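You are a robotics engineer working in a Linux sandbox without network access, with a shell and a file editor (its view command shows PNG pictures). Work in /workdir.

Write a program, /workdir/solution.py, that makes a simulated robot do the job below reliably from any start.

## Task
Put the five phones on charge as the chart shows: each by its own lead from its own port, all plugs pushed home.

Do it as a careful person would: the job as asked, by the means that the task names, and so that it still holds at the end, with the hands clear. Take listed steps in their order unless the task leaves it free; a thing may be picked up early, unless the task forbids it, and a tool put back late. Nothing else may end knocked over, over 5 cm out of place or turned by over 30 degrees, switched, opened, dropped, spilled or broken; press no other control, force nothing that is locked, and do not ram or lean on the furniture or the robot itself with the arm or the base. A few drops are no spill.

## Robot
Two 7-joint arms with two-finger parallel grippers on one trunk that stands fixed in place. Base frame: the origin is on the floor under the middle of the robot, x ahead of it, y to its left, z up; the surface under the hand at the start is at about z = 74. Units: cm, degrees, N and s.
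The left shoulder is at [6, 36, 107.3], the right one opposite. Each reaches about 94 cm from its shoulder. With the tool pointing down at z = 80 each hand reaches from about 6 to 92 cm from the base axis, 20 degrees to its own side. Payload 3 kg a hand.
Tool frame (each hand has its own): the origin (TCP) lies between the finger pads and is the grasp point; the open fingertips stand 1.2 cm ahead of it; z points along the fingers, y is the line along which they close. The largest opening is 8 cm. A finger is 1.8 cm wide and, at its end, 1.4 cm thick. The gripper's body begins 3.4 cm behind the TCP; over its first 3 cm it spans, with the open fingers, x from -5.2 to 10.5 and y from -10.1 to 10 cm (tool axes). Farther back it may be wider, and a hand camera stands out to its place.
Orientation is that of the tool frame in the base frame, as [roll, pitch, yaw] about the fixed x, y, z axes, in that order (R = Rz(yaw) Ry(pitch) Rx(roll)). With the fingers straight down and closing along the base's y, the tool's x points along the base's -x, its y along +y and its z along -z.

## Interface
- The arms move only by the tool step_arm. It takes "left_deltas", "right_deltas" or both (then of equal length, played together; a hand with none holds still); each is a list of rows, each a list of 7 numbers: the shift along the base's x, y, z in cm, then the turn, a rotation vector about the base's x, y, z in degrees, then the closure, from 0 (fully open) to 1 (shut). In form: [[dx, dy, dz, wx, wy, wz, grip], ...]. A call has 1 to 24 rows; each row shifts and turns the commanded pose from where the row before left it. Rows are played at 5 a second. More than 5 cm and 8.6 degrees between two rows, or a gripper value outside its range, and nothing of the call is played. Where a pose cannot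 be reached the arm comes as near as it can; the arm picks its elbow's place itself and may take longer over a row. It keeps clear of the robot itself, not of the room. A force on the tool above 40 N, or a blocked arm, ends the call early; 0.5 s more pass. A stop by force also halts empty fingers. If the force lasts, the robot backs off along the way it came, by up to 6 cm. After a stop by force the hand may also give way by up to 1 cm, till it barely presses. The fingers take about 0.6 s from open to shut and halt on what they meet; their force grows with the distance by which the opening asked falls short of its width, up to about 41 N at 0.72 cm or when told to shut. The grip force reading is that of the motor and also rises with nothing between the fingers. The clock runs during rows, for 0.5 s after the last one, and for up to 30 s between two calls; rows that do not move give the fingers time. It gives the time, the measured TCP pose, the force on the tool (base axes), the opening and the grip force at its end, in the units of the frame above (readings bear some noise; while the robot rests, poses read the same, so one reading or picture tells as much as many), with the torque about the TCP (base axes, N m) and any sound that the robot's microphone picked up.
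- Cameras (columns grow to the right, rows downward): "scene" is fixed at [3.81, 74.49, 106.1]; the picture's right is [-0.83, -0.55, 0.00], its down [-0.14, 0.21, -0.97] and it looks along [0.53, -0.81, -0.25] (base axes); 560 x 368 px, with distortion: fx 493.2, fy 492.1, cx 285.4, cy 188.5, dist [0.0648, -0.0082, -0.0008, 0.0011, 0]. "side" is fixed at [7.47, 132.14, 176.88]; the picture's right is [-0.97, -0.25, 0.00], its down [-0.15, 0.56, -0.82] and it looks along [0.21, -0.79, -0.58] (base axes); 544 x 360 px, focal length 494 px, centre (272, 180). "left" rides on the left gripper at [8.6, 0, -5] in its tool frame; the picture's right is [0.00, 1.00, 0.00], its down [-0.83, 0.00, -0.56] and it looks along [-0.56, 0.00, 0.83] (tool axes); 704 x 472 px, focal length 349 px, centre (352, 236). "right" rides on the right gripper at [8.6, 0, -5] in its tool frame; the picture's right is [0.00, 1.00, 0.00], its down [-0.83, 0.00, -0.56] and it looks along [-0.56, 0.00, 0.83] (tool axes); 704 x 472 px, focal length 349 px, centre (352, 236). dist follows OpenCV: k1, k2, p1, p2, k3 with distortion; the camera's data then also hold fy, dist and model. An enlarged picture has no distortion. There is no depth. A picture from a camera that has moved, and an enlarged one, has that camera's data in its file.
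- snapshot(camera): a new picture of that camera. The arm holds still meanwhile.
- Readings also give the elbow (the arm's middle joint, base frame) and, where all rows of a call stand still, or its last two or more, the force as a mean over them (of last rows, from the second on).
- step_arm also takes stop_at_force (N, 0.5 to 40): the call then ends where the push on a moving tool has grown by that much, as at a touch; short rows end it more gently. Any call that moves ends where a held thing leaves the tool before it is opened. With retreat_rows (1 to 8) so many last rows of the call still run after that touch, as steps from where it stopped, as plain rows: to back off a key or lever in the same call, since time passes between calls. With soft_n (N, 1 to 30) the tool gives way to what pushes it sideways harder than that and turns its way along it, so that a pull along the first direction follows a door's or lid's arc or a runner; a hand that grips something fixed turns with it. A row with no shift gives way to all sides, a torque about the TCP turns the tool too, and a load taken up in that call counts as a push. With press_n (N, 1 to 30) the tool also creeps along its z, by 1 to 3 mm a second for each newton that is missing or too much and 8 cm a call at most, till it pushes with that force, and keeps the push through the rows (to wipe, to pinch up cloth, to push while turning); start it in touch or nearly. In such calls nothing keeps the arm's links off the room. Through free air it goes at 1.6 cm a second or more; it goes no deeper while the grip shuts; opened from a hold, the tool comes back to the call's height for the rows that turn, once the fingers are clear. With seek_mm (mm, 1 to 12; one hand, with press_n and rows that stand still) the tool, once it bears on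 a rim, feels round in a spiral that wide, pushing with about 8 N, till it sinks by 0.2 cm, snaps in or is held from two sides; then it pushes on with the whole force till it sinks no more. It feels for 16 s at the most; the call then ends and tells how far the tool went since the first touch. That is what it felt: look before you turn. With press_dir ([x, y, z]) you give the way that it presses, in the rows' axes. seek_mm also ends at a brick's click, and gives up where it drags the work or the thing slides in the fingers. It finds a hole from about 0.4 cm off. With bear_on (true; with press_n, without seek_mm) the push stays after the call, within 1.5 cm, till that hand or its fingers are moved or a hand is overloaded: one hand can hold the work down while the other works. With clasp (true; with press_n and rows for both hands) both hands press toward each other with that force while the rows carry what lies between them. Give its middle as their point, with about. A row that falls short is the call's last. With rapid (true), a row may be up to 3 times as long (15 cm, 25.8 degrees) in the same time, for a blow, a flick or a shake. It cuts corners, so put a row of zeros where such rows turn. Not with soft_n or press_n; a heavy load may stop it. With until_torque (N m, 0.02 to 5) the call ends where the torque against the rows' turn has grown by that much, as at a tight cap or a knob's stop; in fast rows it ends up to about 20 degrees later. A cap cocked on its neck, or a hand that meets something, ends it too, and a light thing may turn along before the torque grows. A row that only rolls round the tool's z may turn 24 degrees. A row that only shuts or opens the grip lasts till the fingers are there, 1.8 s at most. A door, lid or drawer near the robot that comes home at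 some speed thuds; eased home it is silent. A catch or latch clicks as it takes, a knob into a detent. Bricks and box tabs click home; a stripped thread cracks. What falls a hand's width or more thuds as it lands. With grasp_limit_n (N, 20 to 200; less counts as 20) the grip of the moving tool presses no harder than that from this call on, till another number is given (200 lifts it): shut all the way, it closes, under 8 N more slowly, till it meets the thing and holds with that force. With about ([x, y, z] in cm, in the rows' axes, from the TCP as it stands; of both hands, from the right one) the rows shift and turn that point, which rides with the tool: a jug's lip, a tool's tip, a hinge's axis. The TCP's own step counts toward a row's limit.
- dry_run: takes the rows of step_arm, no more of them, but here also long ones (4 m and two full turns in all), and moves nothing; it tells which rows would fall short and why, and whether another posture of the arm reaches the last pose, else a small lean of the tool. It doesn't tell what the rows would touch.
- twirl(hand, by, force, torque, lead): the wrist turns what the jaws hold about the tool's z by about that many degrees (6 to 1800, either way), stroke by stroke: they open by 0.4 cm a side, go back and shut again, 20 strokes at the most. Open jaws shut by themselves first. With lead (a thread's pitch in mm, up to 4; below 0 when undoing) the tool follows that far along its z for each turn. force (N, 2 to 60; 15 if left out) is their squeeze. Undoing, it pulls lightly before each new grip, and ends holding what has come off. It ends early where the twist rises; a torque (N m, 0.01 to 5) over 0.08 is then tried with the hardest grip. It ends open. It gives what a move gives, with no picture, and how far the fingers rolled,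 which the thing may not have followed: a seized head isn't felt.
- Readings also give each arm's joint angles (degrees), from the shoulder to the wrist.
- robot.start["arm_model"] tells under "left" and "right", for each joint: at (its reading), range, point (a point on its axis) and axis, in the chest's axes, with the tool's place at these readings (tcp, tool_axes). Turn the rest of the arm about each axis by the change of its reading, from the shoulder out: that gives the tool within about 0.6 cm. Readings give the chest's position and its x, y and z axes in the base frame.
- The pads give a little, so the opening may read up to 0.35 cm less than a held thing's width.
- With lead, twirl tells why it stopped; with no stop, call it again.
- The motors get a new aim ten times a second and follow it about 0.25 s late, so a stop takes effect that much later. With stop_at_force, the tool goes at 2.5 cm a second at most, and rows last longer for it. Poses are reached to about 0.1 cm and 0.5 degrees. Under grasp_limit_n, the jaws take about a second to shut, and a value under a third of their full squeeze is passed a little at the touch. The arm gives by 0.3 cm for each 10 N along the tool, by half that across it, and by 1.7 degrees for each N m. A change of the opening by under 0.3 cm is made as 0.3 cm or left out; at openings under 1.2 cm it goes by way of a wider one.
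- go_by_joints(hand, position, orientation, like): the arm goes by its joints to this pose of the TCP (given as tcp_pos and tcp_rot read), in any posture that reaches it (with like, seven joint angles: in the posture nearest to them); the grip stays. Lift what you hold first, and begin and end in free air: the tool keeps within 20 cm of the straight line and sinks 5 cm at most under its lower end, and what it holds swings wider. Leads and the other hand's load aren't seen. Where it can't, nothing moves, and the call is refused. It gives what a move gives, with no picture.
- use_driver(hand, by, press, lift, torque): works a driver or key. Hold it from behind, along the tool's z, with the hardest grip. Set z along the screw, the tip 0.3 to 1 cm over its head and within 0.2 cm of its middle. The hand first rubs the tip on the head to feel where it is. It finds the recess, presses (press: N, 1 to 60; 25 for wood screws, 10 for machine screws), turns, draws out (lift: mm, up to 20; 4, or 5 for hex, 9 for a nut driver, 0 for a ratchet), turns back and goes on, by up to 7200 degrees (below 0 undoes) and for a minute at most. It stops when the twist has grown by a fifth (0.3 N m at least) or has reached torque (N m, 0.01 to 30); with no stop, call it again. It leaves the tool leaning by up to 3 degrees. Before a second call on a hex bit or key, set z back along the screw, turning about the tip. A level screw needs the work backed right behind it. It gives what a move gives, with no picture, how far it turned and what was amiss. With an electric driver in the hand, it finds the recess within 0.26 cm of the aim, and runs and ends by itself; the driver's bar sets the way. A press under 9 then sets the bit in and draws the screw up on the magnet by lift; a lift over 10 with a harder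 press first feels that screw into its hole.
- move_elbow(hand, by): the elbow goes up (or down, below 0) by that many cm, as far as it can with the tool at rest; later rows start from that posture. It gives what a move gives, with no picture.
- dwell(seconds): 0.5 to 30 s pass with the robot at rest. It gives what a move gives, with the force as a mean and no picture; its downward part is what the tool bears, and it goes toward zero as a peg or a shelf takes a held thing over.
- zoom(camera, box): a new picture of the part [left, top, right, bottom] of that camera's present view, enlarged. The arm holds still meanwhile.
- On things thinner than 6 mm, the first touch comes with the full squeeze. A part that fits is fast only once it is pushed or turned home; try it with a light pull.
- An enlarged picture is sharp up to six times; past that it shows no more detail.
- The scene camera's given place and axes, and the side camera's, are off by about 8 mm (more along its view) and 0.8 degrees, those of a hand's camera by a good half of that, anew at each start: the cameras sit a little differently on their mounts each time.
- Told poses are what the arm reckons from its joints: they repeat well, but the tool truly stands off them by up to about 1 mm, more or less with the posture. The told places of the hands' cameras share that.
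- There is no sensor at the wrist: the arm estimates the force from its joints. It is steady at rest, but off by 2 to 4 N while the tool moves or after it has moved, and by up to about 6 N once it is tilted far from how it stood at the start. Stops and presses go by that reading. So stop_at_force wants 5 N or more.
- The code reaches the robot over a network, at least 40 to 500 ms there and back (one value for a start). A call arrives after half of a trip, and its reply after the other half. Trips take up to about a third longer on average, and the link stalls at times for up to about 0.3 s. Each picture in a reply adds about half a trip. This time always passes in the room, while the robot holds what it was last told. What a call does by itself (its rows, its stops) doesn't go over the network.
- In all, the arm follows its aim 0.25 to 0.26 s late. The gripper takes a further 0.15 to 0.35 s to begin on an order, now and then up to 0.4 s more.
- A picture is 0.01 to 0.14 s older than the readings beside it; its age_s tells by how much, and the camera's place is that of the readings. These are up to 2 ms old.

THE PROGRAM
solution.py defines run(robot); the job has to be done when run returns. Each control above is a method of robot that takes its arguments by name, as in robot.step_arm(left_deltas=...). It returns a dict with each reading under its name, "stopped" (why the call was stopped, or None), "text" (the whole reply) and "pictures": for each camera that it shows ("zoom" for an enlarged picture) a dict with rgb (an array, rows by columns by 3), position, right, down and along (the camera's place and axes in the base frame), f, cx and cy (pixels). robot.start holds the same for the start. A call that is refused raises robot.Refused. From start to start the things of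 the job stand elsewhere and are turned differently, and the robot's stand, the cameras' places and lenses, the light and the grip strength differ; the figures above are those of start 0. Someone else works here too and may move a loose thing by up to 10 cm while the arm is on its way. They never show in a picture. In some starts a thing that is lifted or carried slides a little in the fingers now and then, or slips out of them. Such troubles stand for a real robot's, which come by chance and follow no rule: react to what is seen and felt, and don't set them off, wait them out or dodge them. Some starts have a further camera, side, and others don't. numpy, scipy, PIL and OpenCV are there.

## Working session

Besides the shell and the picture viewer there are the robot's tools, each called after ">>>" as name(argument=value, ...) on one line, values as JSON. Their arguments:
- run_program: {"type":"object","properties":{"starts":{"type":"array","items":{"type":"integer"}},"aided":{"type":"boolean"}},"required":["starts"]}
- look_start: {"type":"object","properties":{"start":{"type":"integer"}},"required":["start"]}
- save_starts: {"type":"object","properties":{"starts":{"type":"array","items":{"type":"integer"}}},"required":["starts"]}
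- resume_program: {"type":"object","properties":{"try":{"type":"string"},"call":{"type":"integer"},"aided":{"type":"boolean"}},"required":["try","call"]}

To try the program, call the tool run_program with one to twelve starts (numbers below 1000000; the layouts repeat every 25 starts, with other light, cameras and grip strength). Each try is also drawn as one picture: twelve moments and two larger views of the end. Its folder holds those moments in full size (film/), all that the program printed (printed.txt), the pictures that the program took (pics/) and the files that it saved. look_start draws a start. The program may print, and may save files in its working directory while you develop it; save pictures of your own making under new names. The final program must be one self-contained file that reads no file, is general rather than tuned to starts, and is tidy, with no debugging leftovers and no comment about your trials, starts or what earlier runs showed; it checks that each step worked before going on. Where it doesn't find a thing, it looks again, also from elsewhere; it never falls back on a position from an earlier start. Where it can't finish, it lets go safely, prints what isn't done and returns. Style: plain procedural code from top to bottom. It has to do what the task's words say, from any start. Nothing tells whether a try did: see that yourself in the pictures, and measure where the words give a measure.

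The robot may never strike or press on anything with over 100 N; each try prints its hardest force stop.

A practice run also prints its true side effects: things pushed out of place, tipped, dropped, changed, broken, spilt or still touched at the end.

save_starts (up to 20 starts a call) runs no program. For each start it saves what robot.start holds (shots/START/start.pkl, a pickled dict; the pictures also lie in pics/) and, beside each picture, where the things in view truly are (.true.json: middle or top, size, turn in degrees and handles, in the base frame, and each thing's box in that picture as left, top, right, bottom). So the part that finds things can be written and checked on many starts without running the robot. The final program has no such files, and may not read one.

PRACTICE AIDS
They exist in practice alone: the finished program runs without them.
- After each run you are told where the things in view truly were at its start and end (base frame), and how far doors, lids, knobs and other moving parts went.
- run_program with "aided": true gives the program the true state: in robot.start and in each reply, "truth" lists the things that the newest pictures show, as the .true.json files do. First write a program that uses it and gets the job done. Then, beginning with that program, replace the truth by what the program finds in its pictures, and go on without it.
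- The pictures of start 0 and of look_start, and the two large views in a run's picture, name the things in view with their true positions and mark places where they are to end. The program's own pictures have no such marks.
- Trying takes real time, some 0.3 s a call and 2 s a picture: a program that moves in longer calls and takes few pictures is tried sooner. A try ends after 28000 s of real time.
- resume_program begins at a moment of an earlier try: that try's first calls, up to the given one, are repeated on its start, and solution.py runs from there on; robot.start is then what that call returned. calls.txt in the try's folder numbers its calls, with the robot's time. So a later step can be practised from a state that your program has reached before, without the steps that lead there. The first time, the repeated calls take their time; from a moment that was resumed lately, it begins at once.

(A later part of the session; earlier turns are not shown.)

```bash
cd /workdir; cat src/d_leads.py; cat dev.py build.py ed.py
```

```text
# ---------------------------------------------------------------- leads on the table

def fixture_boxes(job):
    """The phones, their racks and the charger, as (lowest corner, highest corner)."""
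    boxes = []
    for x, y, _ in job.phones.values():
        boxes.append(([x, y - 3.5, SOCKET_Z - 0.7], [x + 15, y + 3.5, PHONE_TOP]))
        boxes.append(([x + 1.4, y - 4.6, TABLE], [x + 15, y + 4.6, PHONE_TOP]))
    low, high = job.ports.min(0), job.ports.max(0)
    boxes.append(([low[0], low[1] - 2.6, TABLE], [high[0] + 12, high[1] + 2.6, CHARGER_TOP]))
    boxes.append(([low[0] + 1, low[1] - 6, TABLE], [high[0] + 12, high[1] + 6, TABLE + 0.6]))
    return np.array(boxes)


def seated_box(job, end, tail):
    """The room that a plug takes up in its socket, with so many cm behind its body."""
    size = PLUGS[end[1]]
    half = np.array([0.0, size["width"], size["height"]]) / 2
    return np.array([job.sockets[end] - half - [BODY + tail, 0, 0], job.sockets[end] + half])


def hidden_by(pic, boxes):
    """Mask of the pixels that show the hand's own fingers or one of the boxes."""
    hidden = np.zeros(pic["rgb"].shape[:2], np.uint8)
    hidden[max(int(pic["cy"] + 0.27 * pic["f"]), 0):] = 1
    for low, high in boxes:
        corners = np.array(np.meshgrid(*zip(low - 0.25, high + 0.25))).reshape(3, -1).T
        corners = np.clip(project(pic, corners), -1e4, 1e4).astype(np.int32)
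        cv2.fillConvexPoly(hidden, cv2.convexHull(corners), 1)
    return hidden


def lead_shares(tone):
    shares = {lead: hue_share(tone, wanted) for lead, wanted in LEAD_TONES.items() if lead != "white"}
    tint = np.hypot(tone[..., 1] - LEAD_TONES["white"][1], tone[..., 2] - LEAD_TONES["white"][2])
    shares["white"] = np.nan_to_num(ramp(tone[..., 0], 0.04, 0.24) * ramp(tint, 0.24, 0.16))
    return shares


def table_edge(pic, front):
    """x of the table's near edge, from a picture taken above it."""
    xs = front + np.arange(-36.0, -15.0, 0.1)
    strip = sample(pic["rgb"], project(pic, grid_points(xs, pic["position"][1] + np.arange(-16.0, 16.0, 0.2), TABLE)))
    tone = median_filter(np.median(np.nan_to_num(tones(strip, pic["table"])), axis=1), (31, 1)) * [0.4, 1, 1]
    jump = np.linalg.norm(tone[6:] - tone[:-6], axis=1)
    steps = np.nonzero(jump > max(0.1, 0.4 * jump.max()))[0]
    return float(xs[steps.max()] + 0.1 if len(steps) else xs[0])


def top_view(job, pics, low, high, step):
    """Map of a part of the table: for each lead, how much of its colour each cell shows."""
    xs, ys = np.arange(low[0], high[0], step), np.arange(low[1], high[1], step)
    points = grid_points(xs, ys, TABLE + 0.6)
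    boxes = list(fixture_boxes(job)) + [seated_box(job, end, 0.3) for end in job.seated]
    tone = np.full(points.shape, np.nan, np.float32)
    nearest = np.full(points.shape[:2], np.inf)
    for pic in pics:
        pixels = project(pic, points)
        seen = (sample(hidden_by(pic, boxes), pixels) < 0.01) & (points[..., 0] > job.edge + 0.3)
        if seen.sum() < 100:
            continue
        rgb = sample(cv2.GaussianBlur(pic["rgb"].astype(np.float32), (0, 0), pic["f"] / 700), pixels)
        closest = distance_transform_edt(~seen, return_distances=False, return_indices=True)
        coarse = cv2.resize(rgb[tuple(closest)], None, fx=step / 0.3, fy=step / 0.3, interpolation=cv2.INTER_AREA)
        table = cv2.medianBlur(np.pad(coarse, ((11, 11), (11, 11), (0, 0)), "reflect").astype(np.uint8), 23)
        table = cv2.resize(cv2.blur(table.astype(np.float32), (3, 3))[11:-11, 11:-11], seen.shape[::-1])
        aside = np.where(seen, np.abs(points[..., 1] - pic["position"][1]), np.inf)
        tone[aside < nearest] = tones(rgb, table + 0.5)[aside < nearest]
        nearest = np.minimum(nearest, aside)
    return SimpleNamespace(points=points, step=step, shares=lead_shares(tone), seen=np.isfinite(nearest))


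def read_map(view, layer, points):
    cells = (np.asarray(points)[..., :2] - view.points[0, 0, :2]) / view.step
    return np.nan_to_num(sample(layer, cells[..., ::-1]))


def laid_out(place, yaw, along, across):
    """Grid of points about place, with rows along the heading yaw and columns across it."""
    return place + np.asarray(along)[:, None, None] * heading(yaw) + np.asarray(across)[:, None] * heading(yaw + 90)


def plug_template(width, step):
    """Weights for a plug seen from above: its body and tail count for it, a cable past its nose against."""
    fine = step / 4
    along, across = np.meshgrid(np.arange(-3.2, 3.2, fine) + fine / 2, np.arange(-1.0, 1.0, fine) + fine / 2,
                                indexing="ij")
    half = np.select([along > 2.2, along > BODY / 2, along > -BODY / 2, along > -2.1], [0.22, 0, width / 2, 0.28], 0.15)
    weights = ((np.abs(across) < half) * np.where(along > 2.2, -1, 1)).astype(np.float32)
    return cv2.resize(weights, None, fx=0.25, fy=0.25, interpolation=cv2.INTER_AREA) * step ** 2


def fit_plug(view, lead, near):
    """The plug outline that best matches the lead's colour about a point."""
    own = view.shares[lead]
    covered = np.max([share for name, share in view.shares.items() if name != lead], axis=0)
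    value = np.where(view.seen, 2 * own - 1 + 0.8 * (1 - own) * ramp(covered, 0.4, 0.8), 0.0)
    along, across = np.arange(-4.4, 4.4, view.step), np.arange(-1.8, 1.8, view.step)
    best = SimpleNamespace(score=-np.inf, yaw=0.0)
    for turns, widths in ((np.arange(0, 360, 10), (0.85, 1.3, 1.6)), (np.arange(-8, 9), np.arange(0.8, 1.81, 0.1))):
        templates = [plug_template(width, view.step) for width in widths]
        for yaw in best.yaw + turns:
            points = laid_out(near, yaw, along, across)
            patch = read_map(view, value, points)
            for width, template in zip(widths, templates):
                _, score, _, (j, i) = cv2.minMaxLoc(cv2.matchTemplate(patch, template, cv2.TM_CCORR))
                if score > best.score:
                    place = (points[i, j] + points[i + template.shape[0] - 1, j + template.shape[1] - 1]) / 2
                    best = SimpleNamespace(lead=lead, score=score, place=place, yaw=wrap(yaw), width=width)
    return best


def find_plugs(view):
    """The loose plugs in a map, the clearest first."""
    plugs = []
    for lead, share in view.shares.items():
        thick = cv2.GaussianBlur(share.astype(np.float32), (0, 0), 0.45 / view.step)
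        own = []
        for _ in range(5):
            peak = view.points[np.unravel_index(thick.argmax(), thick.shape)]
            if thick.max() < 0.48:
                break
            plug = fit_plug(view, lead, peak)
            thick[np.linalg.norm(view.points - peak, axis=2) < 2.0] = 0
            if plug.score > PLUG_SCORE and all(np.linalg.norm(plug.place - other.place) > 2.0 for other in own):
                own.append(plug)
        plugs += own
    return sorted(plugs, key=lambda plug: -plug.score)


# ================= development hooks
import traceback, pickle, time, functools
np.set_printoptions(precision=2,suppress=True,linewidth=200)
DEV=SimpleNamespace(n=0,job=None,calls=0,log=open('log.txt','w'),save=True)
def say(*a):
    print(f"[{DEV.calls} {DEV.job.reading['t']:.0f}]",*a,file=DEV.log,flush=True)
def keep(fname, obj):
    if DEV.save: pickle.dump(obj, open(fname+'.pkl','wb'))
class Spy:
    def __init__(s, robot): s.r=robot; s.truth={}; s.last={}; s.Refused=robot.Refused; s.start=robot.start; s.e=0
    def __getattr__(s, n):
        f=getattr(s.r,n)
        def g(**k):
            r=f(**k); DEV.calls+=1
            if n in('snapshot','zoom'):
                s.last={t['name']:t for t in r.get('truth') or []}; s.truth.update(s.last)
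            if r.get('heard') and r['heard']!='snap': say('      HEARD',r['heard'])
            if r.get('stopped') and 'as was asked' not in r['stopped']: say('      STOPPED',r['stopped'][:90],[f.name for f in traceback.extract_stack() if f.name not in('g','play','move')][-2:],r['left_force'],r['right_force'])
            elif r.get('stopped') and any(f.name in('draw_pinched','drag_cable') for f in traceback.extract_stack()[-4:]): say('      touch',r['stopped'][:40])
            if n=='move_elbow': say('      RAISED',k['hand'],DEV.job.reading[k['hand']+'_elbow'],r[k['hand']+'_elbow'])
            if n=='step_arm':
                if 'short' in r['text']: say('      SHORT',[l for l in r['text'].split('\n') if 'short' in l][0][:200])
                for h in HANDS:
                    e=r[h+'_elbow']
                    if e[2]<108 or (e[1]<-50 and abs(e[1]-s.e)>2): say('      ELBOW',h,e,r[h+'_tcp_pos']); s.e=e[1]
            return r
        return g
def state(job): return {k:v for k,v in vars(job).items() if k not in('robot','reading')}
def rel(p):
    p=np.array(p,float); p[:3]-=[DEV.job.front,DEV.job.middle,TABLE]; return p
def hook(name, before=None, after=None):
    f=globals()[name]
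    def g(*a,**k):
        if before: before(*a,**k)
        r=f(*a,**k)
        if after: after(r,*a,**k)
        return r
    globals()[name]=g
def _pic(r,job,hand,held=False):
    keep(f'p{DEV.calls:03d}_{hand}',dict(r,truth=job.robot.last,hand=hand_pose(job,hand)))
hook('picture',after=_pic)
def _over(r,job):
    keep(f's{DEV.calls:03d}',state(job))
    say('overview seated',len(job.seated),' '.join(f"{p.lead[0]}({rel(p.place)[0]:.0f},{rel(p.place)[1]:.0f},{p.yaw:.0f},{p.width:.1f})" for p in r.plugs))
hook('overview',after=_over)
def _surv(r,job):
    say('survey',r,job.mount,job.chart); say('  front',getattr(job,'front',0),getattr(job,'middle',0),getattr(job,'edge',0))
    if not r: say('  ',{k:(round(v[0],2),round(v[1],2)) for k,v in job.phones.items()}.__repr__().replace('np.float64',''),job.ports[[0,4],:2].ravel())
hook('survey',after=_surv)
hook('take_turn',before=lambda job,view,end,plug,hand,seat: say('TURN',end,hand,'try',job.tries[end],seat))
hook('drag_cable',before=lambda job,view,end,near: say('DRAG',*end,rel(near)))
hook('cable_hold',after=lambda r,*a: say('   hold',r and (r.hand,r.way,rel(r.pose))))
hook('lower',after=lambda r,job,hand,pose: say('   lower',rel(pose),'left %.2f'%r))
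hook('set_opening',after=lambda r,job,hand,o: o<0.5 and say('   width',r))
hook('lay_down',before=lambda job,hand,place,yaw: say('   LAY',rel(place),round(yaw)))
hook('clear_place',after=lambda r,*a: say('   place',rel(r)))
hook('flatten',after=lambda r,*a: say('   FLATTEN',r))
def _true(pose):
    return [(turned(*pose[3:]).inv().apply(np.array(t['centre'])-pose[:3])+[0.1*('oval' in n),0,0],t['tilt']-90) for n,t in DEV.job.robot.last.items() if 'plug' in n and np.linalg.norm(np.array(t['centre'])-pose[:3])<2]
hook('fit_held_plug',after=lambda r,a,b,kind: say('   fit',r[[0,1,2,4,5]],str(_true(b['pose'])).replace('array','')))
hook('measure_hold',after=lambda r,job,hand,kind: say('   held',r and (r[0][[0,1,2,4]],round(float(r[1][2]),2)),job.reading[hand+'_gripper_force']))
def _ss(r,pic,place,kind,search):
    if search==0.35: say('   socket',(r[0]-place)[1:],'%.1f'%r[1])
hook('sight_socket',after=_ss)
def _aim(r,job,hand,end,ready,known,scale):
    DEV.touch=r
    if r is None: say('   AIM none')
    else: say('   aim',(r-ready)[[0,1,2,4]]-[1.3,0,0,0])
hook('aim',after=_aim)
hook('push',after=lambda r,job,hand,depth,force: say('   push',force,r,(hand_pose(job,hand)-DEV.touch)[:3],job.reading[hand+'_gripper_width']))
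_new_job=new_job
def new_job(robot):
    DEV.job=_new_job(Spy(robot)); return DEV.job
_run=run
def run(robot):
    t0=time.time()
    if RESUME is None: _run(robot)
    else:
        job=DEV.job=SimpleNamespace(robot=Spy(robot),reading=robot.start,**pickle.loads(RESUME[1])); DEV.calls=RESUME[0]
        job.snapped=getattr(job,'snapped',set(job.seated))
        job.reading=robot.dwell(seconds=0.5); DEV.calls+=1
        work(job)
    job=DEV.job
    print('seated',len(job.seated),'turns',sum(job.tries.values()),'t',job.reading['t'],'real',round(time.time()-t0))
import sys,glob,ast,builtins
src=''.join(open(f).read() for f in sorted(glob.glob('/workdir/src/*.py')))
mode=sys.argv[1] if len(sys.argv)>1 else 'dev'
if mode!='final':
    src+=open('/workdir/dev.py').read()
    if mode=='resume':
        D,n=sys.argv[2],int(sys.argv[3]); src+=f"RESUME=({n},{open(f'{D}/s{n:03d}.pkl','rb').read()!r})\n"
    else: src+='RESUME=None\n'
    if sys.argv[-1].startswith('exp'): src+=open(sys.argv[-1]).read()
open('/workdir/solution.py','w').write(src)
import symtable
g={}; exec(compile(src.replace("open('log.txt','w')","None"),'s','exec'),g)
def walk(t):
    for s in t.get_symbols():
        if s.is_global() and s.is_referenced() and s.get_name() not in g and not hasattr(builtins,s.get_name()): print('undefined',s.get_name(),'in',t.get_name())
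    for c in t.get_children(): walk(c)
walk(symtable.symtable(src,'s','exec')); print(len(src.split('\n')),'lines')
import re
def sub(path, old, new, count=1):
    s=open(path).read()
    assert s.count(old)>=1, (path, old[:60])
    open(path,'w').write(s.replace(old,new,count))
def subfn(path, name, new):
    s=open(path).read()
    m=re.search(r'^def '+name+r'\(.*?(?=^\n\n|\Z)', s, re.S|re.M)
    assert m, name
    open(path,'w').write(s[:m.start()]+new.strip('\n')+'\n'+s[m.end():])
```

```bash
cd /workdir; cat src/c_fixed.py src/d_plug_in_hand.py; cat sumry.py ov.py t2.py exp4.py lay.py
```

```text
# ---------------------------------------------------------------- cameras, phones, charger and chart

def pad_corner(pic, inward):
    """Slopes of the rays to a finger pad's innermost point and to the edge at its tip, or None."""
    light = cv2.GaussianBlur(pic["rgb"].astype(np.float32).max(2), (0, 0), 1.5)
    dark, bright = np.percentile(light, [8, 70])
    pad = cv2.morphologyEx((light < dark + 0.4 * (bright - dark)).astype(np.uint8), cv2.MORPH_OPEN,
                           np.ones((15, 15), np.uint8))
    count, labels, stats, _ = cv2.connectedComponentsWithStats(pad)
    if count < 2:
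        return None
    pad = labels == 1 + np.argmax(stats[1:, cv2.CC_STAT_AREA])
    top = np.argmax(pad.any(1))
    columns = np.nonzero(pad[top:top + int(0.13 * pic["f"])].any(0))[0]
    inner = columns.max() if inward > 0 else columns.min()
    span = (inner - inward * np.linspace(0.05, 0.09, 20) * pic["f"]).astype(int)
    if top < 3 or not 3 < inner < pad.shape[1] - 4 or span.min() < 0 or span.max() >= pad.shape[1]:
        return None
    edge = np.median(np.argmax(pad[:, span], axis=0))
    return (inner - pic["cx"]) / pic["f"], (edge - pic["cy"]) / pic["f"]


def mount_error(first, second):
    """Where a hand camera truly sits (right, down, along, roll), from pictures of its two open pads."""
    a, b = pad_corner(first, 1), pad_corner(second, -1)
    if a is None or b is None:
        return None
    depth = FULL_OPENING / (b[0] - a[0])
    along = PAD_DEPTH - depth
    error = np.array([-depth * (a[0] + b[0]) / 2, PAD_EDGE_DROP - (PAD_EDGE_DEPTH - along) * (a[1] + b[1]) / 2,
                      along, (a[1] - b[1]) / (b[0] - a[0] + 0.14)])
    error[0] += error[3] * 3.9
    return error if np.abs(error[:3]).max() < 1.3 and abs(error[3]) < 0.03 else None


def case_template(step):
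    """Weights that answer to the near end of a phone's case seen from above; anchored at its socket."""
    x, y = np.meshgrid(np.arange(-1.0, 6.0, step), np.arange(-4.4, 4.41, step), indexing="ij")
    ahead, aside = 1.0 - x, np.abs(y) - 2.5
    outside = np.hypot(np.maximum(ahead, 0), np.maximum(aside, 0)) + np.minimum(np.maximum(ahead, aside), 0) - 1.0
    parts = []
    for part in (x < 0.9, (x > 1.5) & (y > 0), (x > 1.5) & (y < 0)):
        ring = part & (outside < 0.0) & (outside > -0.4)
        flank = part & (((outside > 0.25) & (outside < 0.7)) | ((outside < -0.65) & (outside > -1.1)))
        parts.append((ring / ring.sum() - flank / flank.sum()).astype(np.float32))
    return parts, (int(round(4.4 / step)), int(round(1.0 / step)))


def find_phones(pics):
    """Rough socket place of each phone that the pictures from above show, by its case's colour."""
    step = 0.1
    xs, ys = np.arange(35.0, 92.0, step), np.arange(-70.0, 70.0, step)
    parts, anchor = case_template(step)
    found = {}
    for pic in pics:
        tone = tones(sample(pic["rgb"], project(pic, grid_points(xs, ys, PHONE_TOP - 0.1))), pic["table"])
        for name, wanted in PHONE_TONES.items():
            if name == "grey":
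                neutral = ramp(np.hypot(tone[..., 1] - wanted[1], tone[..., 2] - wanted[2]), 0.2, 0.08)
                share = np.nan_to_num(neutral * ramp(tone[..., 0], -0.8, -0.25))
            else:
                share = ramp(hue_share(tone, wanted, 16.0), 0.35, 0.8)
            answers = np.array([cv2.filter2D(share.astype(np.float32), -1, part, anchor=anchor) for part in parts])
            score = (answers.min(0) + answers.mean(0)) / 2
            i, j = np.unravel_index(score.argmax(), score.shape)
            if score[i, j] > max(0.25, found.get(name, (0.0,))[0]):
                found[name] = (float(score[i, j]), np.array([xs[i], ys[j], SOCKET_Z]))
    return {name: place for name, (_, place) in found.items()}


def find_ports(pic, front, middle):
    """Rough places of the charger's five ports, from left to right, in a picture of its face; or None."""
    step = 0.05
    xs, ys = front + np.arange(-5.0, 5.0, step), middle + np.arange(-14.0, 14.0, step)
    light = np.log(pic["rgb"].astype(np.float32).mean(2) + 4)
    level = {rise: np.nan_to_num(sample(light, project(pic, grid_points(xs, ys, SOCKET_Z + rise))))
             for rise in (-0.9, -0.5, -0.15, 0.15, 0.5)}
    inside = cv2.dilate(cv2.blur(np.maximum(level[-0.15], level[0.15]), (5, 1)), np.ones((1, 15), np.uint8))
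    beside = cv2.blur((level[-0.15] + level[0.15]) / 2, (5, 1))
    around = [cv2.blur(level[rise], (21, 1)) for rise in (-0.9, -0.5, 0.5)]
    darker = np.min(around + [np.roll(beside, 19, 1), np.roll(beside, -19, 1)], axis=0) - inside
    darker = np.clip(darker, -0.1, 0.3)
    best = (0.05, None)
    for yaw in np.arange(-12.0, 12.1, 1.0):
        offsets = np.outer(PORT_PITCH * np.arange(2, -3, -1), heading(yaw + 90))
        score = np.mean([np.roll(darker, -np.round(o[:2] / step).astype(int), (0, 1)) for o in offsets], axis=0)
        score = cv2.GaussianBlur(score, (0, 0), 1.5)
        i, j = np.unravel_index(score.argmax(), score.shape)
        if score[i, j] > best[0]:
            best = (score[i, j], np.array([xs[i], ys[j], SOCKET_Z]) + offsets)
    return best[1]


def sight_socket(pic, place, kind, search):
    """Point of a socket's face, close to place, at which the picture shows its hole, and how clear that is."""
    step = 0.01
    size = PLUGS[kind]
    half = np.array(size["hole"]) / 2
    across, upward = (np.arange(-reach, reach, step) for reach in half + size["rim"] + search + 0.05)
    points = place + across[:, None] * heading(90) + upward[:, None, None] * UP
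    face = cv2.GaussianBlur(np.log(sample(pic["rgb"], project(pic, points)) + 12), (0, 0), 1.2)
    edges = []
    for axis, window in ((1, (1, int(1.5 * half[1] / step))), (0, (int(1.5 * half[0] / step), 1))):
        slope = cv2.blur(np.nan_to_num(np.gradient(face, axis=axis)), window)
        edges.append(np.sqrt(np.linalg.norm(slope, axis=2) + 1e-4))
    sides = []
    for axis, edge, reach in ((1, edges[0], half[0]), (0, edges[1], half[1])):
        for sign in (-1, 1):
            sides.append(sum(np.roll(edge, sign * int(round(r / step)), axis) for r in (reach, reach + size["rim"])))
    score = np.mean(sides, axis=0) + 0.5 * np.min(sides, axis=0)
    inner = np.ix_(np.abs(upward) <= search, np.abs(across) <= search)
    score = cv2.GaussianBlur(score, (0, 0), 1.0)[inner]
    i, j = np.unravel_index(score.argmax(), score.shape)
    return points[inner][i, j], float(score[i, j] / np.median(score))


def at_height(pic, point, z):
    """The point of the camera's ray through point that lies at height z."""
    ray = point - pic["position"]
    return pic["position"] + ray * (z - pic["position"][2]) / ray[2]


def port_boxes(tone):
    """The chart's five dark port labels, top row first, as (middle, half of the long side) in pixels."""
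    light = cv2.GaussianBlur(tone[..., 0], (0, 0), 0.8)
    paper = cv2.morphologyEx(light, cv2.MORPH_CLOSE, np.ones((45, 45), np.uint8))
    dark = (light < paper - 0.6) & (np.hypot(tone[..., 1], tone[..., 2]) < 0.45)
    boxes = []
    for outline in cv2.findContours(dark.astype(np.uint8), cv2.RETR_LIST, cv2.CHAIN_APPROX_SIMPLE)[0]:
        middle, (a, b), angle = cv2.minAreaRect(outline)
        if a < b:
            a, b, angle = b, a, angle + 90
        axis = heading(angle)[:2] * np.sign(heading(angle)[0])
        if 40 < a < 160 and 1.8 < a / max(b, 1) < 3.6 and axis[0] > 0.9 and cv2.contourArea(outline) > 0.8 * a * b:
            boxes.append((np.array(middle), axis * a / 2))
    for middle, half in boxes:
        column = [box for box in boxes if abs(box[0][0] - middle[0]) < 1.2 * half[0]
                  and abs(box[0][1] - middle[1]) < 3.2 * half[0]]
        if len(column) == 5:
            return sorted(column, key=lambda box: -box[0][1])
    return None


def read_chart(pic):
    """(lead, phone) for ports 1 to 5, from the colours drawn in each row of the chart; or None."""
    tone = tones(pic["rgb"], pic["table"])
    boxes = port_boxes(tone)
    if boxes is None:
        return None
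    columns = []
    for palette, plain, start, end in ((LEAD_TONES, "white", 1.1, 4.0), (PHONE_TONES, "grey", 4.5, 6.5)):
        names = list(palette)
        shares = np.zeros((5, 5))
        for row, (middle, half) in enumerate(boxes):
            along, across = np.meshgrid(np.linspace(start, end, 90), np.linspace(-0.4, 0.4, 25))
            band = sample(tone, middle - along[..., None] * half + across[..., None] * [-half[1], half[0]])
            shares[row] = [0.0 if name == plain else np.mean(hue_share(band, palette[name]) > 0.55) for name in names]
        rows, chosen = linear_sum_assignment(-shares)
        if np.sort(shares[rows, chosen])[1] < 0.04:
            return None
        columns.append([names[k] for k in chosen])
    return list(zip(*columns))



# ---------------------------------------------------------------- a plug in the fingers

def ring(x, width, height, corner, count):
    """Points evenly round a rounded rectangle across a plug's axis, and the outline's direction at each."""
    angle = np.radians(np.arange(0.5, 361.0))
    outline = np.stack([np.sign(wave) * (side / 2 - corner) + corner * wave
                        for wave, side in ((np.cos(angle), width), (np.sin(angle), height))])
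    length = np.r_[0, np.cumsum(np.linalg.norm(np.diff(outline), axis=0))]
    marks = np.linspace(0, length[-1], count, endpoint=False)
    points, further = (np.stack([np.full(count, x)] + [np.interp(marks + on, length, part) for part in outline], 1)
                       for on in (0, 0.01))
    return points, (further - points) / 0.01


def plug_edges(kind, roll):
    """The edges of a plug that show from behind and above, as (weight, points, directions) about its middle."""
    width, height, rear = PLUGS[kind]["width"], PLUGS[kind]["height"], -BODY / 2
    parts = ((1.5, ring(rear + BEVEL, width, height, CORNER, 48), (-0.3, 2)),
             (1.0, ring(rear + BEVEL, width, height, CORNER, 48), (-2, -0.3)),
             (1.0, ring(rear, width - 2 * BEVEL, height - 2 * BEVEL, CORNER - BEVEL, 48), (-2, 0.1)),
             (1.5, ring(-rear - BEVEL, width, height, CORNER, 48), (-2, -0.5)),
             (0.7, ring(rear - SLEEVE, 2 * SLEEVE_RADIUS, 2 * SLEEVE_RADIUS, SLEEVE_RADIUS, 20), (-2, 0.1)))
    edges = []
    for weight, outline, (least, most) in parts:
        points, directions = (turned(roll=roll).apply(part) for part in outline)
        shown = (least < directions[:, 1]) & (directions[:, 1] < most)
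        shown &= (directions[:, 1] < 0.1) | (np.abs(points[:, 1]) > 0.4)
        edges.append((weight, points[shown], directions[shown]))
    return edges


def edge_strength(pic, tensor, points, directions, middles):
    """How strong the picture's edges are along the given ones, for each of the plug's supposed middles."""
    along = project(pic, middles.mean(0) + points + 0.01 * directions) - project(pic, middles.mean(0) + points)
    u, v = (along / np.linalg.norm(along, axis=1)[:, None]).T
    seen = np.nan_to_num(sample(tensor, project(pic, middles[:, None] + points)))
    return np.maximum(seen[..., 0] * v * v - 2 * seen[..., 1] * u * v + seen[..., 2] * u * u, 0) ** 0.25


def fit_held_plug(first, pic, kind):
    """Pose of a held plug relative to the hand, from the edges that two of its pictures have in common."""
    back, place = turned(*pic["pose"][3:]).inv(), pic["pose"][:3]
    pic = dict(pic, position=back.apply(pic["position"] - place), **{axis: back.apply(pic[axis]) for axis in AXES})
    (down, right), (down_too, right_too) = (
        np.gradient(cv2.GaussianBlur(np.log(one["rgb"] + np.float32(12)), (0, 0), 1.0), axis=(0, 1))
        for one in (first, pic))
    sharp = np.stack([right * right_too, (right * down_too + down * right_too) / 2, down * down_too], -1).sum(2)
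    across = np.maximum((cv2.blur(down, (41, 1)) * cv2.blur(down_too, (41, 1))).sum(2), 0) ** 0.25
    best = np.array([GRIP_BACK, 0, -0.9, 0, 0, 0])
    ray = (best[:3] - pic["position"]) / np.linalg.norm(best[:3] - pic["position"])
    axes = np.array([ray, np.cross(ray, heading(90)), heading(90)])
    stages = ((2.0, (0.3, 0.04, 0.07), (4, 22, 1), np.arange(-22, 23, 2), np.arange(-45, 46, 15)),
              (0.8, (0.1, 0.02, 0.03), (4, 5, 3), np.arange(-3, 4), (-5, 0, 5)),
              (0.3, (0.04, 0.01, 0.01), (4, 3, 3), np.arange(-1, 1.1, 0.5), (0,)))
    for blur, steps, counts, pitches, rolls in stages:
        tensor, most = cv2.GaussianBlur(sharp, (0, 0), blur), -np.inf
        shifts = np.meshgrid(*(step * np.arange(-count, count + 1) for step, count in zip(steps, counts)))
        middles, pitches = best[:3] + np.reshape(shifts, (3, -1)).T @ axes, best[4] + pitches
        for roll in best[5] + np.array(rolls):
            edges = plug_edges(kind, roll)
            back_line = np.outer(np.arange(-0.8, 0.95, 0.05), heading(0)) + UP * PLUGS[kind]["height"] / 2
            for pitch in pitches:
                turn = turned(0, pitch)
                score = sum(weight * edge_strength(pic, tensor, turn.apply(points), turn.apply(ways), middles).mean(1)
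                            for weight, points, ways in edges)
                score -= np.nan_to_num(sample(across, project(pic, middles[:, None] + turn.apply(back_line)))).max(1)
                if score.max() > most:
                    most, best = score.max(), pose_at(middles[score.argmax()], 0, pitch, roll)
    return best
import sys,glob,re
for D in sorted(sum((glob.glob(a) for a in sys.argv[1:]),[])):
    L=open(D+'/log.txt').read().split('\n'); out=[]; g=''
    for l in L:
        m=re.match(r'\[(\d+) (\d+)\]\s+(.*)',l)
        if not m: continue
        c,t,x=m.groups()
        if x.startswith('TURN'): w=re.findall(r"\w+",x); out.append(f" {w[1][0]}{w[2][0].upper()}{w[3][0]}@{c}:")
        elif x.startswith('DRAG'): out.append(f" D{x[5]}{x.split()[2][0].upper()}@{c}:")
        elif x.startswith('hold'): out.append('none' if 'None' in x else 'hook' if 'hook' in x else 'pinch')
        elif x.startswith('push'): out.append(('+' if 'True' in x else '-') if ' 20 ' in x else ('#' if 'True' in x else '='))
        elif x.startswith('LAY'): out.append('L')
        elif x.startswith('FLATTEN'): out.append('F' if 'True' in x else 'f')
        elif x.startswith('AIM none'): out.append('A')
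        elif x.startswith('held'): out.append('n' if 'None' in x else 'h'); g=x.split()[-1]
        elif x.startswith('STOPPED'): out.append('!')
        elif x.startswith('SHORT'): out.append('s')
        elif x.startswith('HEARD'): out.append('<'+x[6:]+'>')
        elif x.startswith('RAISED'): out.append('^')
        elif x.startswith('touch'): out.append('t')
        elif x.startswith('ELBOW'): out.append('e')
    ov=[l for l in L if 'overview' in l]
    print(D[5:],'seated',ov[-1].split()[4] if ov else '-','t',t,'grip',g,''.join(out))
# ov.py RUN [call,call,...] [cols] : top views at overviews
import sys,pickle,glob,cv2,numpy as np,re
exec(open('src/a_head.py').read())
from mont import mont
def ortho(l,r,st,step=0.17):
    xs=st['front']+np.arange(5,-31,-step); ys=st['middle']+np.arange(50,-50,-step)
    P=grid_points(xs,ys,74.4)
    a=sample(l['rgb'],project(l,P)); b=sample(r['rgb'],project(r,P))
    im=np.where((P[...,1:2]>st['middle']),a,b)
    return np.nan_to_num(im).astype(np.uint8)[:,:,::-1].copy()
if __name__=='__main__':
    D=sys.argv[1]; ims=[]
    ns=[int(f[-7:-4]) for f in sorted(glob.glob(D+'/s???.pkl'))]
    if len(sys.argv)>2 and sys.argv[2]!='all': ns=[int(k) for k in sys.argv[2].split(',')]
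    for n in ns:
        st=pickle.load(open(f'{D}/s{n:03d}.pkl','rb'))
        im=ortho(pickle.load(open(f'{D}/p{n-1:03d}_left.pkl','rb')),pickle.load(open(f'{D}/p{n:03d}_right.pkl','rb')),st)
        cv2.putText(im,str(n),(4,16),0,0.5,(0,0,255),1); ims.append(im)
    cv2.imwrite('view/a.png',mont(ims,int(sys.argv[3]) if len(sys.argv)>3 else 2,1))
# offline: what next_step would choose on saved overviews
import glob,pickle,numpy as np,sys,time
exec(''.join(open(f).read() for f in sorted(glob.glob('src/*.py'))))
np.set_printoptions(precision=1,suppress=True)
D=sys.argv[1]
for n in map(int,sys.argv[2].split(',')):
    job=SimpleNamespace(**pickle.load(open(f'{D}/s{n:03d}.pkl','rb')))
    pics=[pickle.load(open(f'{D}/p{n-1:03d}_left.pkl','rb')),pickle.load(open(f'{D}/p{n:03d}_right.pkl','rb'))]
    view = top_view(job, pics, [job.edge, job.middle - 54], [job.front + 3, job.middle + 54], 0.1); view.plugs = find_plugs(view)
    plugs=loose_plugs(job,view); print(n,choose_end(job,plugs))
    for end,p in plugs.items():
        t=time.time()
        hs={h:plug_hold(job,view,p,h) for h in HANDS}; c=cable_hold(job,view,end[0],p.place)
        print('  ',end,p.place[:2],round(p.yaw),{h[0]:(x and x.forward) for h,x in hs.items()},c and (c.hand,c.way,c.pose[[0,1,3]]),c and clear_place(job,view,end,p.place,c.hand)[:2],round(time.time()-t,2))
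def tru(name):
    t=DEV.job.robot.truth[name]; return rel(t['centre']).round(1), t.get('turn',t.get('turned')), t.get('tilt')
def rep(job,tag,hand):
    r=job.reading; say(tag,hand[0],np.round(r[hand+'_joint angles']).astype(int),np.round(r[hand+'_elbow']).astype(int),np.round(r[hand+'_tcp_pos']))
def by_joints(job,hand,pose):
    b=-SIDE[hand]*bearing(from_shoulder(hand,pose))
    job.reading=job.robot.go_by_joints(hand=hand,position=[float(v) for v in pose[:3]],orientation=[float(v) for v in hand_turn(*pose[3:]).as_euler('xyz',degrees=True)],like=[b,0,0,130,0,50,b])
def slide(job,hand,place,yaw,pitch,way,back,height):
    heel=np.array([place[0],place[1],TABLE+height])
    pose=pose_at(heel-hand_turn(yaw,pitch).apply([0.9*(pitch>0),0,TIP]),yaw,pitch)
    approach(job,hand,raised(pose,TABLE+9),0.0)
    left=lower(job,hand,pose-[0,0,0.3,0,0,0])
    p=hand_pose(job,hand); way=np.array([*way,0,0,0,0]); u=way/np.linalg.norm(way)
    move(job,hand,p+way+back*u,p+way,pace=0.4,press_n=6,press_dir=[0,0,-1])
    say('slid',way[:2],'left',round(left-0.3,2),'dz',(hand_pose(job,hand)-p)[:3],job.reading[hand+'_force'])
    withdraw(job,hand)
def work(job):
    if job.middle>0:
        rep(job,'start','right'); park(job,'right'); rep(job,'park','right')
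        by_joints(job,'right',overview_poses(job)['right']); rep(job,'gbj','right'); park(job,'right'); rep(job,'park','right')
        by_joints(job,'right',overview_poses(job)['right']); rep(job,'gbj','right')
        by_joints(job,'right',pose_at([50,-32,126])); rep(job,'gbj park','right')
        by_joints(job,'right',overview_poses(job)['right']); rep(job,'gbj','right')
        for p in ([32,-19,90,-68],[45,-30,84,-90],[45,0,84,90],[30,20,84,100]):
            move(job,'right',pose_at(p[:3],p[3])); rep(job,str(p),'right')
            move(job,'right',overview_poses(job)['right']); rep(job,'  rows back','right')
            by_joints(job,'right',overview_poses(job)['right']); rep(job,'  gbj','right')
        return
    for end,hand,pitch,off,way in ((('orange','flat'),'left',12,0.3,(-8,0)),(('pink','flat'),'left',0,-1.0,(-4,0)),(('blue','oval'),'left',0,0,(-4,4)),(('orange','oval'),'right',22,0.25,(-4,0)),(('blue','flat'),'right',0,0,(0,-4)),(('pink','oval'),'right',0,0,(-6,0))):
        view=overview(job); plug=loose_plugs(job,view)[end]; name=f'{end[0]} {end[1]} plug'
        say('BEFORE',name,tru(name))
        c=np.array(job.robot.truth[name]['centre'])
        slide(job,hand,c+[off,0,0],0,pitch,way,2.0,PLUGS[end[1]]['height'])
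        picture(job,hand); say('AFTER',tru(name))
    overview(job)
import json,glob,numpy as np
off=dict(teal=0,red=8.4,yellow=-34.8,purple=-43.2,grey=-51.6)
for s in range(25):
    T={}
    for f in glob.glob(f'shots/{s}/pics/*.true.json'):
        j=json.load(open(f)); j=j if isinstance(j,list) else j.get('things',j.get('truth'))
        for t in j: T[t['name']]=t
    ph=[n for n in T if 'phone' in n][0]; c=T[ph]['centre']; fx=c[0]-7.3; y0=c[1]-off[ph.split()[0]]-14.9
    o=f'{s:2d} f{fx:5.1f} y{y0:5.1f} '
    for col in ('blue','pink','white','orange','green'):
        for k in ('flat','oval'):
            t=T.get(f'{col} {k} plug')
            o+=(col[0] if k=='flat' else ' ')+(f"({t['centre'][0]-fx:5.1f},{t['centre'][1]-y0:3.0f})" if t else '(    ?    )')
        o+=' '
    print(o)
```

View /workdir/start0/pics/000_side.png

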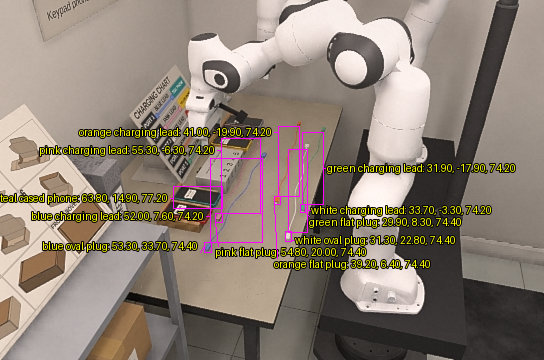

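```bash
cd /workdir; python3 lay.py; python3 sumry.py 'runs/020_*' 'runs/018_*'
```

```text
 0 f 56.5 y  0.0 b( -5.8,-19) ( -3.2, 34) p( -1.7, 20) ( -0.7,-32) w(-20.3,-30) (-25.2, 23) o(-17.3,  6) (-13.6,-46) g(-26.6,  8) (-24.3,-44) 
 1 f 56.5 y 10.0 b(  0.7,-27) ( -1.8, 25) p( -9.0, 13) ( -6.4,-40) w(-20.6,-18) (-24.6, 34) o(-14.9, 17) (-13.4,-35) g(-23.5, 12) (-21.5,-40) 
 2 f 51.5 y  5.0 b( -2.8,-18) (-14.3, 34) p( -7.0, 18) ( -4.2,-35) w(-14.7,-29) (-15.3, 23) o(-16.9, 15) (-11.6,-37) g(-22.3, 22) (-20.9,-31) 
 3 f 56.5 y 10.0 b(-14.3,-22) (-14.6, 29) p( -0.8, 16) ( -5.8,-36) w(-21.9,-22) (-11.4, 29) o( -5.5, 23) ( -7.4,-30) g(-25.3, 13) (-22.7,-40) 
 4 f 61.5 y  5.0 b(-11.5,-23) ( -7.2, 30) p( -9.9,  8) ( -2.3,-44) w( -8.0,-40) (-19.9, 11) o( -0.5, 21) (-11.2,-30) g(-21.8, 18) (-24.2,-34) 
 5 f 61.5 y 10.0 b( -6.5,-25) (-13.7, 26) p(-10.2, 17) ( -8.2,-35) w(-22.3,-29) (-17.4, 23) o( -6.2, 10) (-17.2,-41) g(-17.5, 11) (-13.5,-41) 
 6 f 56.5 y  5.0 b(-10.6,-28) (-16.5, 24) p( -5.7, 14) (-12.8,-38) w( -6.1,-21) (-16.7, 31) o( -5.4, 20) (-18.1,-31) g(-25.0,  3) (-11.5,-48) 
 7 f 66.5 y -5.0 b( -7.3,-29) (-10.1, 23) p( -8.3, 15) (-12.8,-37) w(-23.1,-21) (-17.1, 31) o(-20.2, 24) (-18.5,-28) g(-14.5, 23) (-22.8,-29) 
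 8 f 61.5 y 15.0 b(-11.4,-24) ( -7.6, 28) p(-10.4, 17) ( -0.9,-34) w(-21.7,-26) (-22.6, 27) o(-16.4, 26) ( -5.2,-24) g(-26.1, 13) (-26.5,-40) 
 9 f 66.5 y 15.0 b(-14.5,-27) ( -8.1, 24) p(-10.6, 17) (-11.0,-36) w(-18.9,-42) (-22.1, 10) o(-16.8, 18) (-16.9,-34) g(-11.9, 26) (-22.5,-25) 
10 f 61.5 y  5.0 b( -6.6,-26) (-15.1, 26) p( -4.0, 25) (  0.7,-28) w( -5.0,-18) (-12.4, 34) o( -5.5, 15) (-11.4,-37) g(-24.3, 11) (-25.4,-41) 
11 f 66.5 y 10.0 b( -7.8,-22) ( -8.0, 28) p(-10.0, 11) ( -1.4,-40) w(-19.3,-20) (-12.7, 32) o(-16.8, 26) (-15.9,-26) g(-24.9, 10) (-26.1,-42) 
12 f 61.5 y  0.0 b( -2.3,-32) ( -2.6, 20) p( -7.8, 20) ( -8.3,-33) w(-23.1,-26) (-24.1, 25) o( -1.0, 10) (-11.0,-41) g(-25.1, 16) (-20.6,-36) 
13 f 66.5 y  5.0 b( -6.2,-24) (-14.5, 27) p( -9.4, 21) ( -4.3,-31) w(-12.0,-38) ( -6.4, 14) o(-24.5, 25) (-17.9,-27) g(-26.9,  7) (-22.1,-45) 
14 f 61.5 y 10.0 b(-12.6,-39) ( -5.3, 13) p(-16.4, 25) ( -4.4,-26) w(-19.0,-25) (-21.1, 28) o(-18.1, 14) (-20.5,-38) g(-24.8, 12) (-23.9,-40) 
15 f 51.5 y -5.0 b(  0.4,-41) ( -2.4, 11) p(-12.1, 28) ( -7.9,-24) w(-10.8,-38) ( -7.6, 15) o( -5.1, 26) ( -2.7,-26) g(-22.5,  6) (-15.5,-46) 
16 f 61.5 y  0.0 b(-11.3,-19) ( -9.1, 34) p( -3.3, 22) ( -0.1,-30) w(-26.2,-29) (-19.9, 23) o(  0.5, 12) ( -9.7,-39) g(-16.0, 22) (-21.1,-30) 
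17 f 51.5 y  0.0 b( -0.9,-21) ( -7.1, 31) p(-14.6, 28) ( -8.0,-23) w(-11.2,-39) (-20.5, 13) o( -8.4, 26) (-14.4,-26) g(-17.8, 22) (-19.4,-30) 
18 f 71.5 y  5.0 b( -3.0,-24) (-13.6, 27) p( -4.5, 19) (-11.8,-33) w(-14.3,-21) ( -8.5, 30) o( -3.9, 28) ( -6.6,-24) g(-24.3,  9) (-16.5,-43) 
19 f 51.5 y -5.0 b(-13.4,-36) (-11.5, 16) p( -3.0, 24) ( -7.3,-28) w(-20.5,-18) ( -9.6, 33) o( -3.5,  6) (-10.0,-46) g(-22.7, 13) (-21.1,-39) 
20 f 61.5 y  5.0 b(-14.7,-29) ( -6.9, 23) p( -4.1, 13) (  0.0,-39) w( -7.2,-29) (-14.2, 22) o(-16.9,  6) (-11.3,-47) g(-26.1,  8) (-22.2,-44) 
21 f 71.5 y  0.0 b(-13.9,-18) ( -6.1, 33) p( -3.0, 14) ( -1.0,-38) w(-26.3,-30) (-24.0, 23) o(-14.2, 19) (-11.1,-33) g(-25.9,  5) (-13.3,-46) 
22 f 56.5 y  0.0 b(-12.6,-24) ( -6.8, 28) p( -3.5, 21) ( -5.0,-31) w(-10.2,-36) ( -6.7, 16) o(-19.0, 28) (-18.2,-25) g(-23.3,  8) (-19.0,-44) 
23 f 51.5 y 15.0 b( -4.2,-36) ( -5.0, 16) p( -0.1, 26) ( -7.3,-25) w(-18.1,-24) (-24.0, 29) o(-18.9, 26) (-14.1,-27) g(-24.1,  7) (-16.0,-45) 
24 f 51.5 y 10.0 b( -4.9,-26) ( -9.7, 26) p( -5.5, 22) ( -8.6,-30) w(-19.8,-28) (-25.2, 24) o( -4.3,  5) (-11.9,-46) g(-15.7, 17) (-23.3,-33) 
018_start1200 seated 10 t 457 grip 40.1  gFr@22:h-# oFl@45:h+ Dp[@66:hook Dp[@77:hook! Dp[@88:hook Dp[@98:hook pFl@108:h+ bOl@128:h+ wOl@148:hh+ bFr@173:h+ wFr@194:h+ Dp[@216:hook Dp[@227:pinch pOr@241:h+ gOr@263:h+ oOr@285:h+
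018_start1301 seated 10 t 490 grip 32.4  gFl@22:h+ oFl@43:h+ pFl@64:hAL pFl@85:h+ Db[@106:hook Db[@116:hook Db[@126:hook wOl@136:h+ bOl@157:h+ Db[@177:pinch<pop>s bOl@192:h+ bFl@213:h+ wFl@234:h+ pOr@255:hAL pOr@276:h+ gOr@297:h+ oOr@318:h+
018_start1412 seated 10 t 557 grip 29.5  gFl@22:h+ Do[@43:hook Do[@53:pinch! Do[@68:pinch pFl@81:h+ Do[@101:pinch Do[@114:pinch Db[@129:pinch bOl@142:h+ wOl@162:h+ oFr@183: Do[@191:pinch Db[@207:hook bFr@219:h+ oFr@240:h+ wFr@262:h+ pOr@284:h+ gOr@306:h+ oOr@328:h+
018_start1515 seated 6 t 1468 grip 32.4  gFr@22:h+ oFl@44:h+ pFl@64:h+ Db[@85:hook bOl@96:h+ Dw[@119:pinch<pop> bOl@132:h+ wOl@152:h+ Db[@173:hook bFr@184:F Db[@207:pinch! Dw[@223:pinch Dw[@239:pinch wFl@255:nFs Dw[@274:pinch Db[@289:pinch wOl@301:h-# Db[@324:pinch Dw[@336:pinch Db[@348:pinch bFr@362: Dw[@374:pinch Db[@386:pinch<pop><pop, pop> Dw[@401:pinch<pop> oFr@416:h+ Db[@438:pinch wOl@454:h+ Dw[@474:pinch Db[@489:pinch pOr@505:h+ bFr@527:hh<pop>AL Dp[@554:pinch Dp[@567:pinch gOr@581:sesese gOr@588:sesese gOr@595:sesese oOr@602:h+ wFr@624: Db[@636:pinch Dp[@650:pinch!<pop><pop> pFl@665:h+ Do[@686:pinch oOr@700:h+ bFr@722: gOr@734:sesese Dw[@741:pinch Dp[@755:pinch Db[@769:pinch! gOr@783:sesese wFr@790:hnF Dp[@813:pinch! bFl@825:h-# gOr@847:sesese wFr@854:!F Dp[@875:pinch gOr@889:sesese pOr@896:n!F gOr@914:sesese pOr@921: gOr@934:sesese
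018_start1616 seated 10 t 544 grip 34.9  gFl@22:h+ Do[@43:hook Do[@54:hook oFl@65:L pFl@80:h+ oFl@100:h+ bOl@121:h+ wOl@142:h-=+ bFr@171: Db[@183:pinch bFr@197: wFr@209:hh+ Db[@235:pinch bFr@246:h+ Dp[@268:pinch pOr@282:h+ gOr@303:h+ oOr@325:h+
018_start1721 seated 10 t 496 grip 45.8  gFr@22:h-# oFl@45:h-# Dp[@67:hook pFl@77:h+ bOl@97:h+ wOl@118:hh+ bFr@143:h-# wFr@166:h+ Dp[@188:hook Dp[@199:pinch! pOr@214:h+ gOr@235:h+ oOr@257:h+
018_start1802 seated 8 t 1088 grip 39.9  gFl@22:sesese gFl@28:sesee gFl@34:sesese oFl@40:h+ pFl@61:! Dp[@71:pinch pFl@85:h+ gFl@105:sesee gFl@111:sesee bOl@117:h+ gFl@138:sesese wOl@144:h+ gFl@165:sesese Db[@171:pinchs bFr@185:L bFr@201:h+! gFl@223:sesee Dw[@229:pinch Dw[@243:pinch wFr@257:h+ gFl@278:sesese pOr@284:h+ gOr@304:!se!s!! Do[@310:pinchss Do[@325:pinch Do[@337:pinch Do[@352:pinch Do[@364:pinch<pop> Do[@378:pinch oFr@391:h-# Dw[@413:pinch Dw[@425:pinch<pop> Dp[@439:pinch Dp[@451:pinch Dg[@463:pinch gOr@477:h+ oOr@501:h+ wFr@522:nF Dp[@540:pinch Dw[@552:pinch Dp[@563:pinch wFr@576:h+ Dp[@597:pinch Dp[@609:pinch Dp[@621:pinch Dp[@635:pinch
018_start1923 seated 8 t 675 grip 29.9  gFl@22:sesee gFl@29:sesee gFl@36:sesee Do[@43:pinch! Do[@58:pinch oFl@73:h+ Dp[@95:hook Dp[@106:pinch pFl@120:h+ gFl@141:sesee gFl@148:sesee bOl@155:h+ gFl@176:sesee Dw[@183:pinchseseee wOl@191:sesese wOl@198:sesese gFl@205:sesee wOl@212:sesese Db[@219:pinch bFl@233:h+ gFl@255:sesee Dw[@262:pinchseseee wFl@270:h+ gFl@292:sesee Dw[@299:pinchseseese Dw[@307:pinchseseese pOr@315:h+ gOr@335:!! gOr@341:!! gOr@347:!! Dw[@353:pinch!!sse oOr@361:h+ gOr@382:h+ Dw[@403:pinchseseese
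018_start2024 seated 8 t 534 grip 24.9  gFl@22:h+ Do[@46:hook! oFl@56: Do[@66:pinch pFl@78:h+ oFl@98:h-#! bOl@119:h+ wOl@140:sesese wOl@146:sesese wOl@152:sesese wOl@158:sesese bFr@164:h-# wOl@186:!sese wFr@192:!! wFr@198:!! wFr@204:!! wOl@210:!sese wFr@216:!! wOl@222:!sese wFr@228:!! pOr@234:h+ gOr@254:!! gOr@260:!! gOr@266:!! wOl@272:!sese oOr@278:!h+ wFr@299:h+ gOr@320:!! wOl@326:!sese gOr@332:!! gOr@338:!! gOr@344:!! gOr@350:!! gOr@356:!!
018_start2114 seated 10 t 442 grip 37.8  gFl@22:h+ oFl@43:h+ pFl@64:h+ bOl@85:h+ wOl@105:h+ Dw[@127:pinch Dw[@141:pinch Dw[@155:pinch bFr@169:h+ wOl@191:hhAL wOl@217:h+ Dp[@237:pinch pOr@250:h+ gOr@270:h+ oOr@291:h+
020_start1515 seated 8 t 464 grip 33.5 ^^^ gFr@27:h+ oFl@50:h+ pFl@72:h+ wOl@95:h+ DbO@117:none DbO@121:none DbO@125:none DbO@129:none DbO@133:none DbO@137:none DbF@141:none DbF@145:none DbF@149:none DbF@153:none DwF@157:pinch! DwF@172:pinch wFr@187:h-# DbO@210:none DbF@214:none DbO@218:none DbF@222:none DbO@226:none pOr@230:h+ DbF@252:none oOr@256:h-# DgO@279:pinch gOr@296:h+ DbO@319:none DbF@323:none DbO@327:none DbF@331:none DbO@335:none DbF@339:none DbF@343:none DbF@347:none
020_start1802 seated 10 t 977 grip 40.0  gFr@24:h+ oFl@47:h+^ pFl@71:! DpF@82:pinch pFl@96:h+ bOl@118:h+ wOl@141:h+ DbF@164:pinch! DbF@179:pinch DbF@193:pinch DbF@209:pinch! wFr@225:nF wFr@244:h+^ DbF@268:pinch^ bFr@284:h+ DpO@307:pinch DpO@322:pinch DpO@338:pinch DpO@353:pinch DgO@368:pinch DgO@384:pinch DgO@400:pinch DgO@416:pinch oOr@432:h+^ DpO@456:pinch DgO@472:pinch pOl@487:h-# gOl@511:h-#
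020_start1923 seated 10 t 868 grip 30.2 !^ gFr@25:h+ DoF@48:pinch oFr@63:h+ DpF@86:hook!^ DpF@98:hook!s! DpF@109:hook! DpF@120:hook! DpF@131:hook!s pFl@142:!h+ bOl@164:h+ DwO@186:pinch wOl@202:hh+ bFl@229:h-# wFl@252:h+ pOr@275:L^ pOl@292:nF pOl@311:h-=-=-=-=AL pOr@366:h+ gOr@389:! DgO@396:pinch! gOr@404:! DgO@411:pinch! oOr@419:! DoO@426:pinch oOr@441:h+ gOr@464:h+
020_start2024 seated 8 t 1087 grip 24.9  gFl@24:h+ DoF@47:hook^ oFl@59: DoF@70:pinch oFl@85: pFl@98:h+ DoF@120:pinch DoF@135:pinch bOl@150:h+ wOr@172:s DwO@179:pinch wOl@195:h+ DoF@218:pinch! DoF@232:pinch bFl@247:h+ DoF@269:pinch wFr@284:h-#^ DoF@309:pinch DoF@324:pinch pOr@339:F pOr@357:nF pOr@375:nF DpO@394:pinch gOl@409:h+ DoF@432:pinch oOr@447:h+ pOr@470:F pOr@488:F DpO@506:pinch pOr@522:F pOr@540:F DpO@558:pinch^ pOl@575:!F pOl@593:!F
020_start2217 seated 9 t 2007 grip 39.1  gFl@24:h+ oFl@47:h+ pFl@69:h+ bOl@92:h+ wOl@115:hh+ DbF@142:pinch DbF@157:pinch DbF@172:pinch DbF@187:pinch wFr@202:h+ DbF@225:pinch bOl@241:h-=-=-=-=-=-=-=L<pop> bOl@316:h!-!-!-!-!-!-!-L bOl@382:h!-!-!-!-!-!-!-L bOl@448:h!!-!-!-!-!-!-!-L bOl@514:h!-!-!-!-!-!-!-L<thud> bOl@582:h!-!-!-!-!-!-!-L^ bOl@649:h!-!-!-!-!-!-!-L<thud> DbF@717:pinch bOl@732:h!-!-!-!-!--!-L pOr@798:hAL pOr@820:hAL pOr@843:h-=+ DbF@874:pinch gOl@889:s^ DgO@897:pinch! gOr@913:h+ oOl@936:hhL oOr@958:h+^ bOl@982:h!--!-!---=!-L bFr@1051:h<pop>+^ DgO@1078:pinch^ gOr@1094:h<pop>+ DpO@1117:none DpO@1121:none bOl@1125:<thud>h--=----=-L pOr@1195:h-# bOl@1218:h---=---=-L
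020_start2319 seated 9 t 847 grip 28.6 ^^ gFr@28:h+ DoF@51:pinch DoF@66:pinch DoF@81:pinch DoF@96:pinch DpF@111:hook pFl@123:h+ DoF@145:pinch DoF@160:pinch^ bOl@175:h+ wOl@198:h+ DoF@221:pinch DoF@236:pinch bFr@251:h+ DoF@274:pinch wFl@290:h+ DoF@313:pinch DoF@329:pinch pOr@344:h+ DgO@366:pinch gOr@382:h+ DoF@405:pinch oOr@420:h+
```

```bash
cd /workdir; cat > ov0.py <<'E'
import sys,glob,pickle,cv2
from ov import *
ims=[]
for D in sorted(sum((glob.glob(a) for a in sys.argv[2:]),[])):
    ns=[int(f.split('/')[-1][1:-4]) for f in glob.glob(D+'/s[0-9]*.pkl')]
    if not ns: continue
    n=min(ns) if sys.argv[1]=='first' else max(ns)
    st=pickle.load(open(f'{D}/s{n:03d}.pkl','rb'))
    im=ortho(pickle.load(open(f'{D}/p{n-1:03d}_left.pkl','rb')),pickle.load(open(f'{D}/p{n:03d}_right.pkl','rb')),st)
    cv2.putText(im,D[5:]+f' {n}',(4,16),0,0.5,(0,0,255),1); ims.append(im)
cv2.imwrite('view/a.png',mont(ims,2,1))
E
python3 ov0.py first 'runs/020_*'
```

```text
(no output)
```

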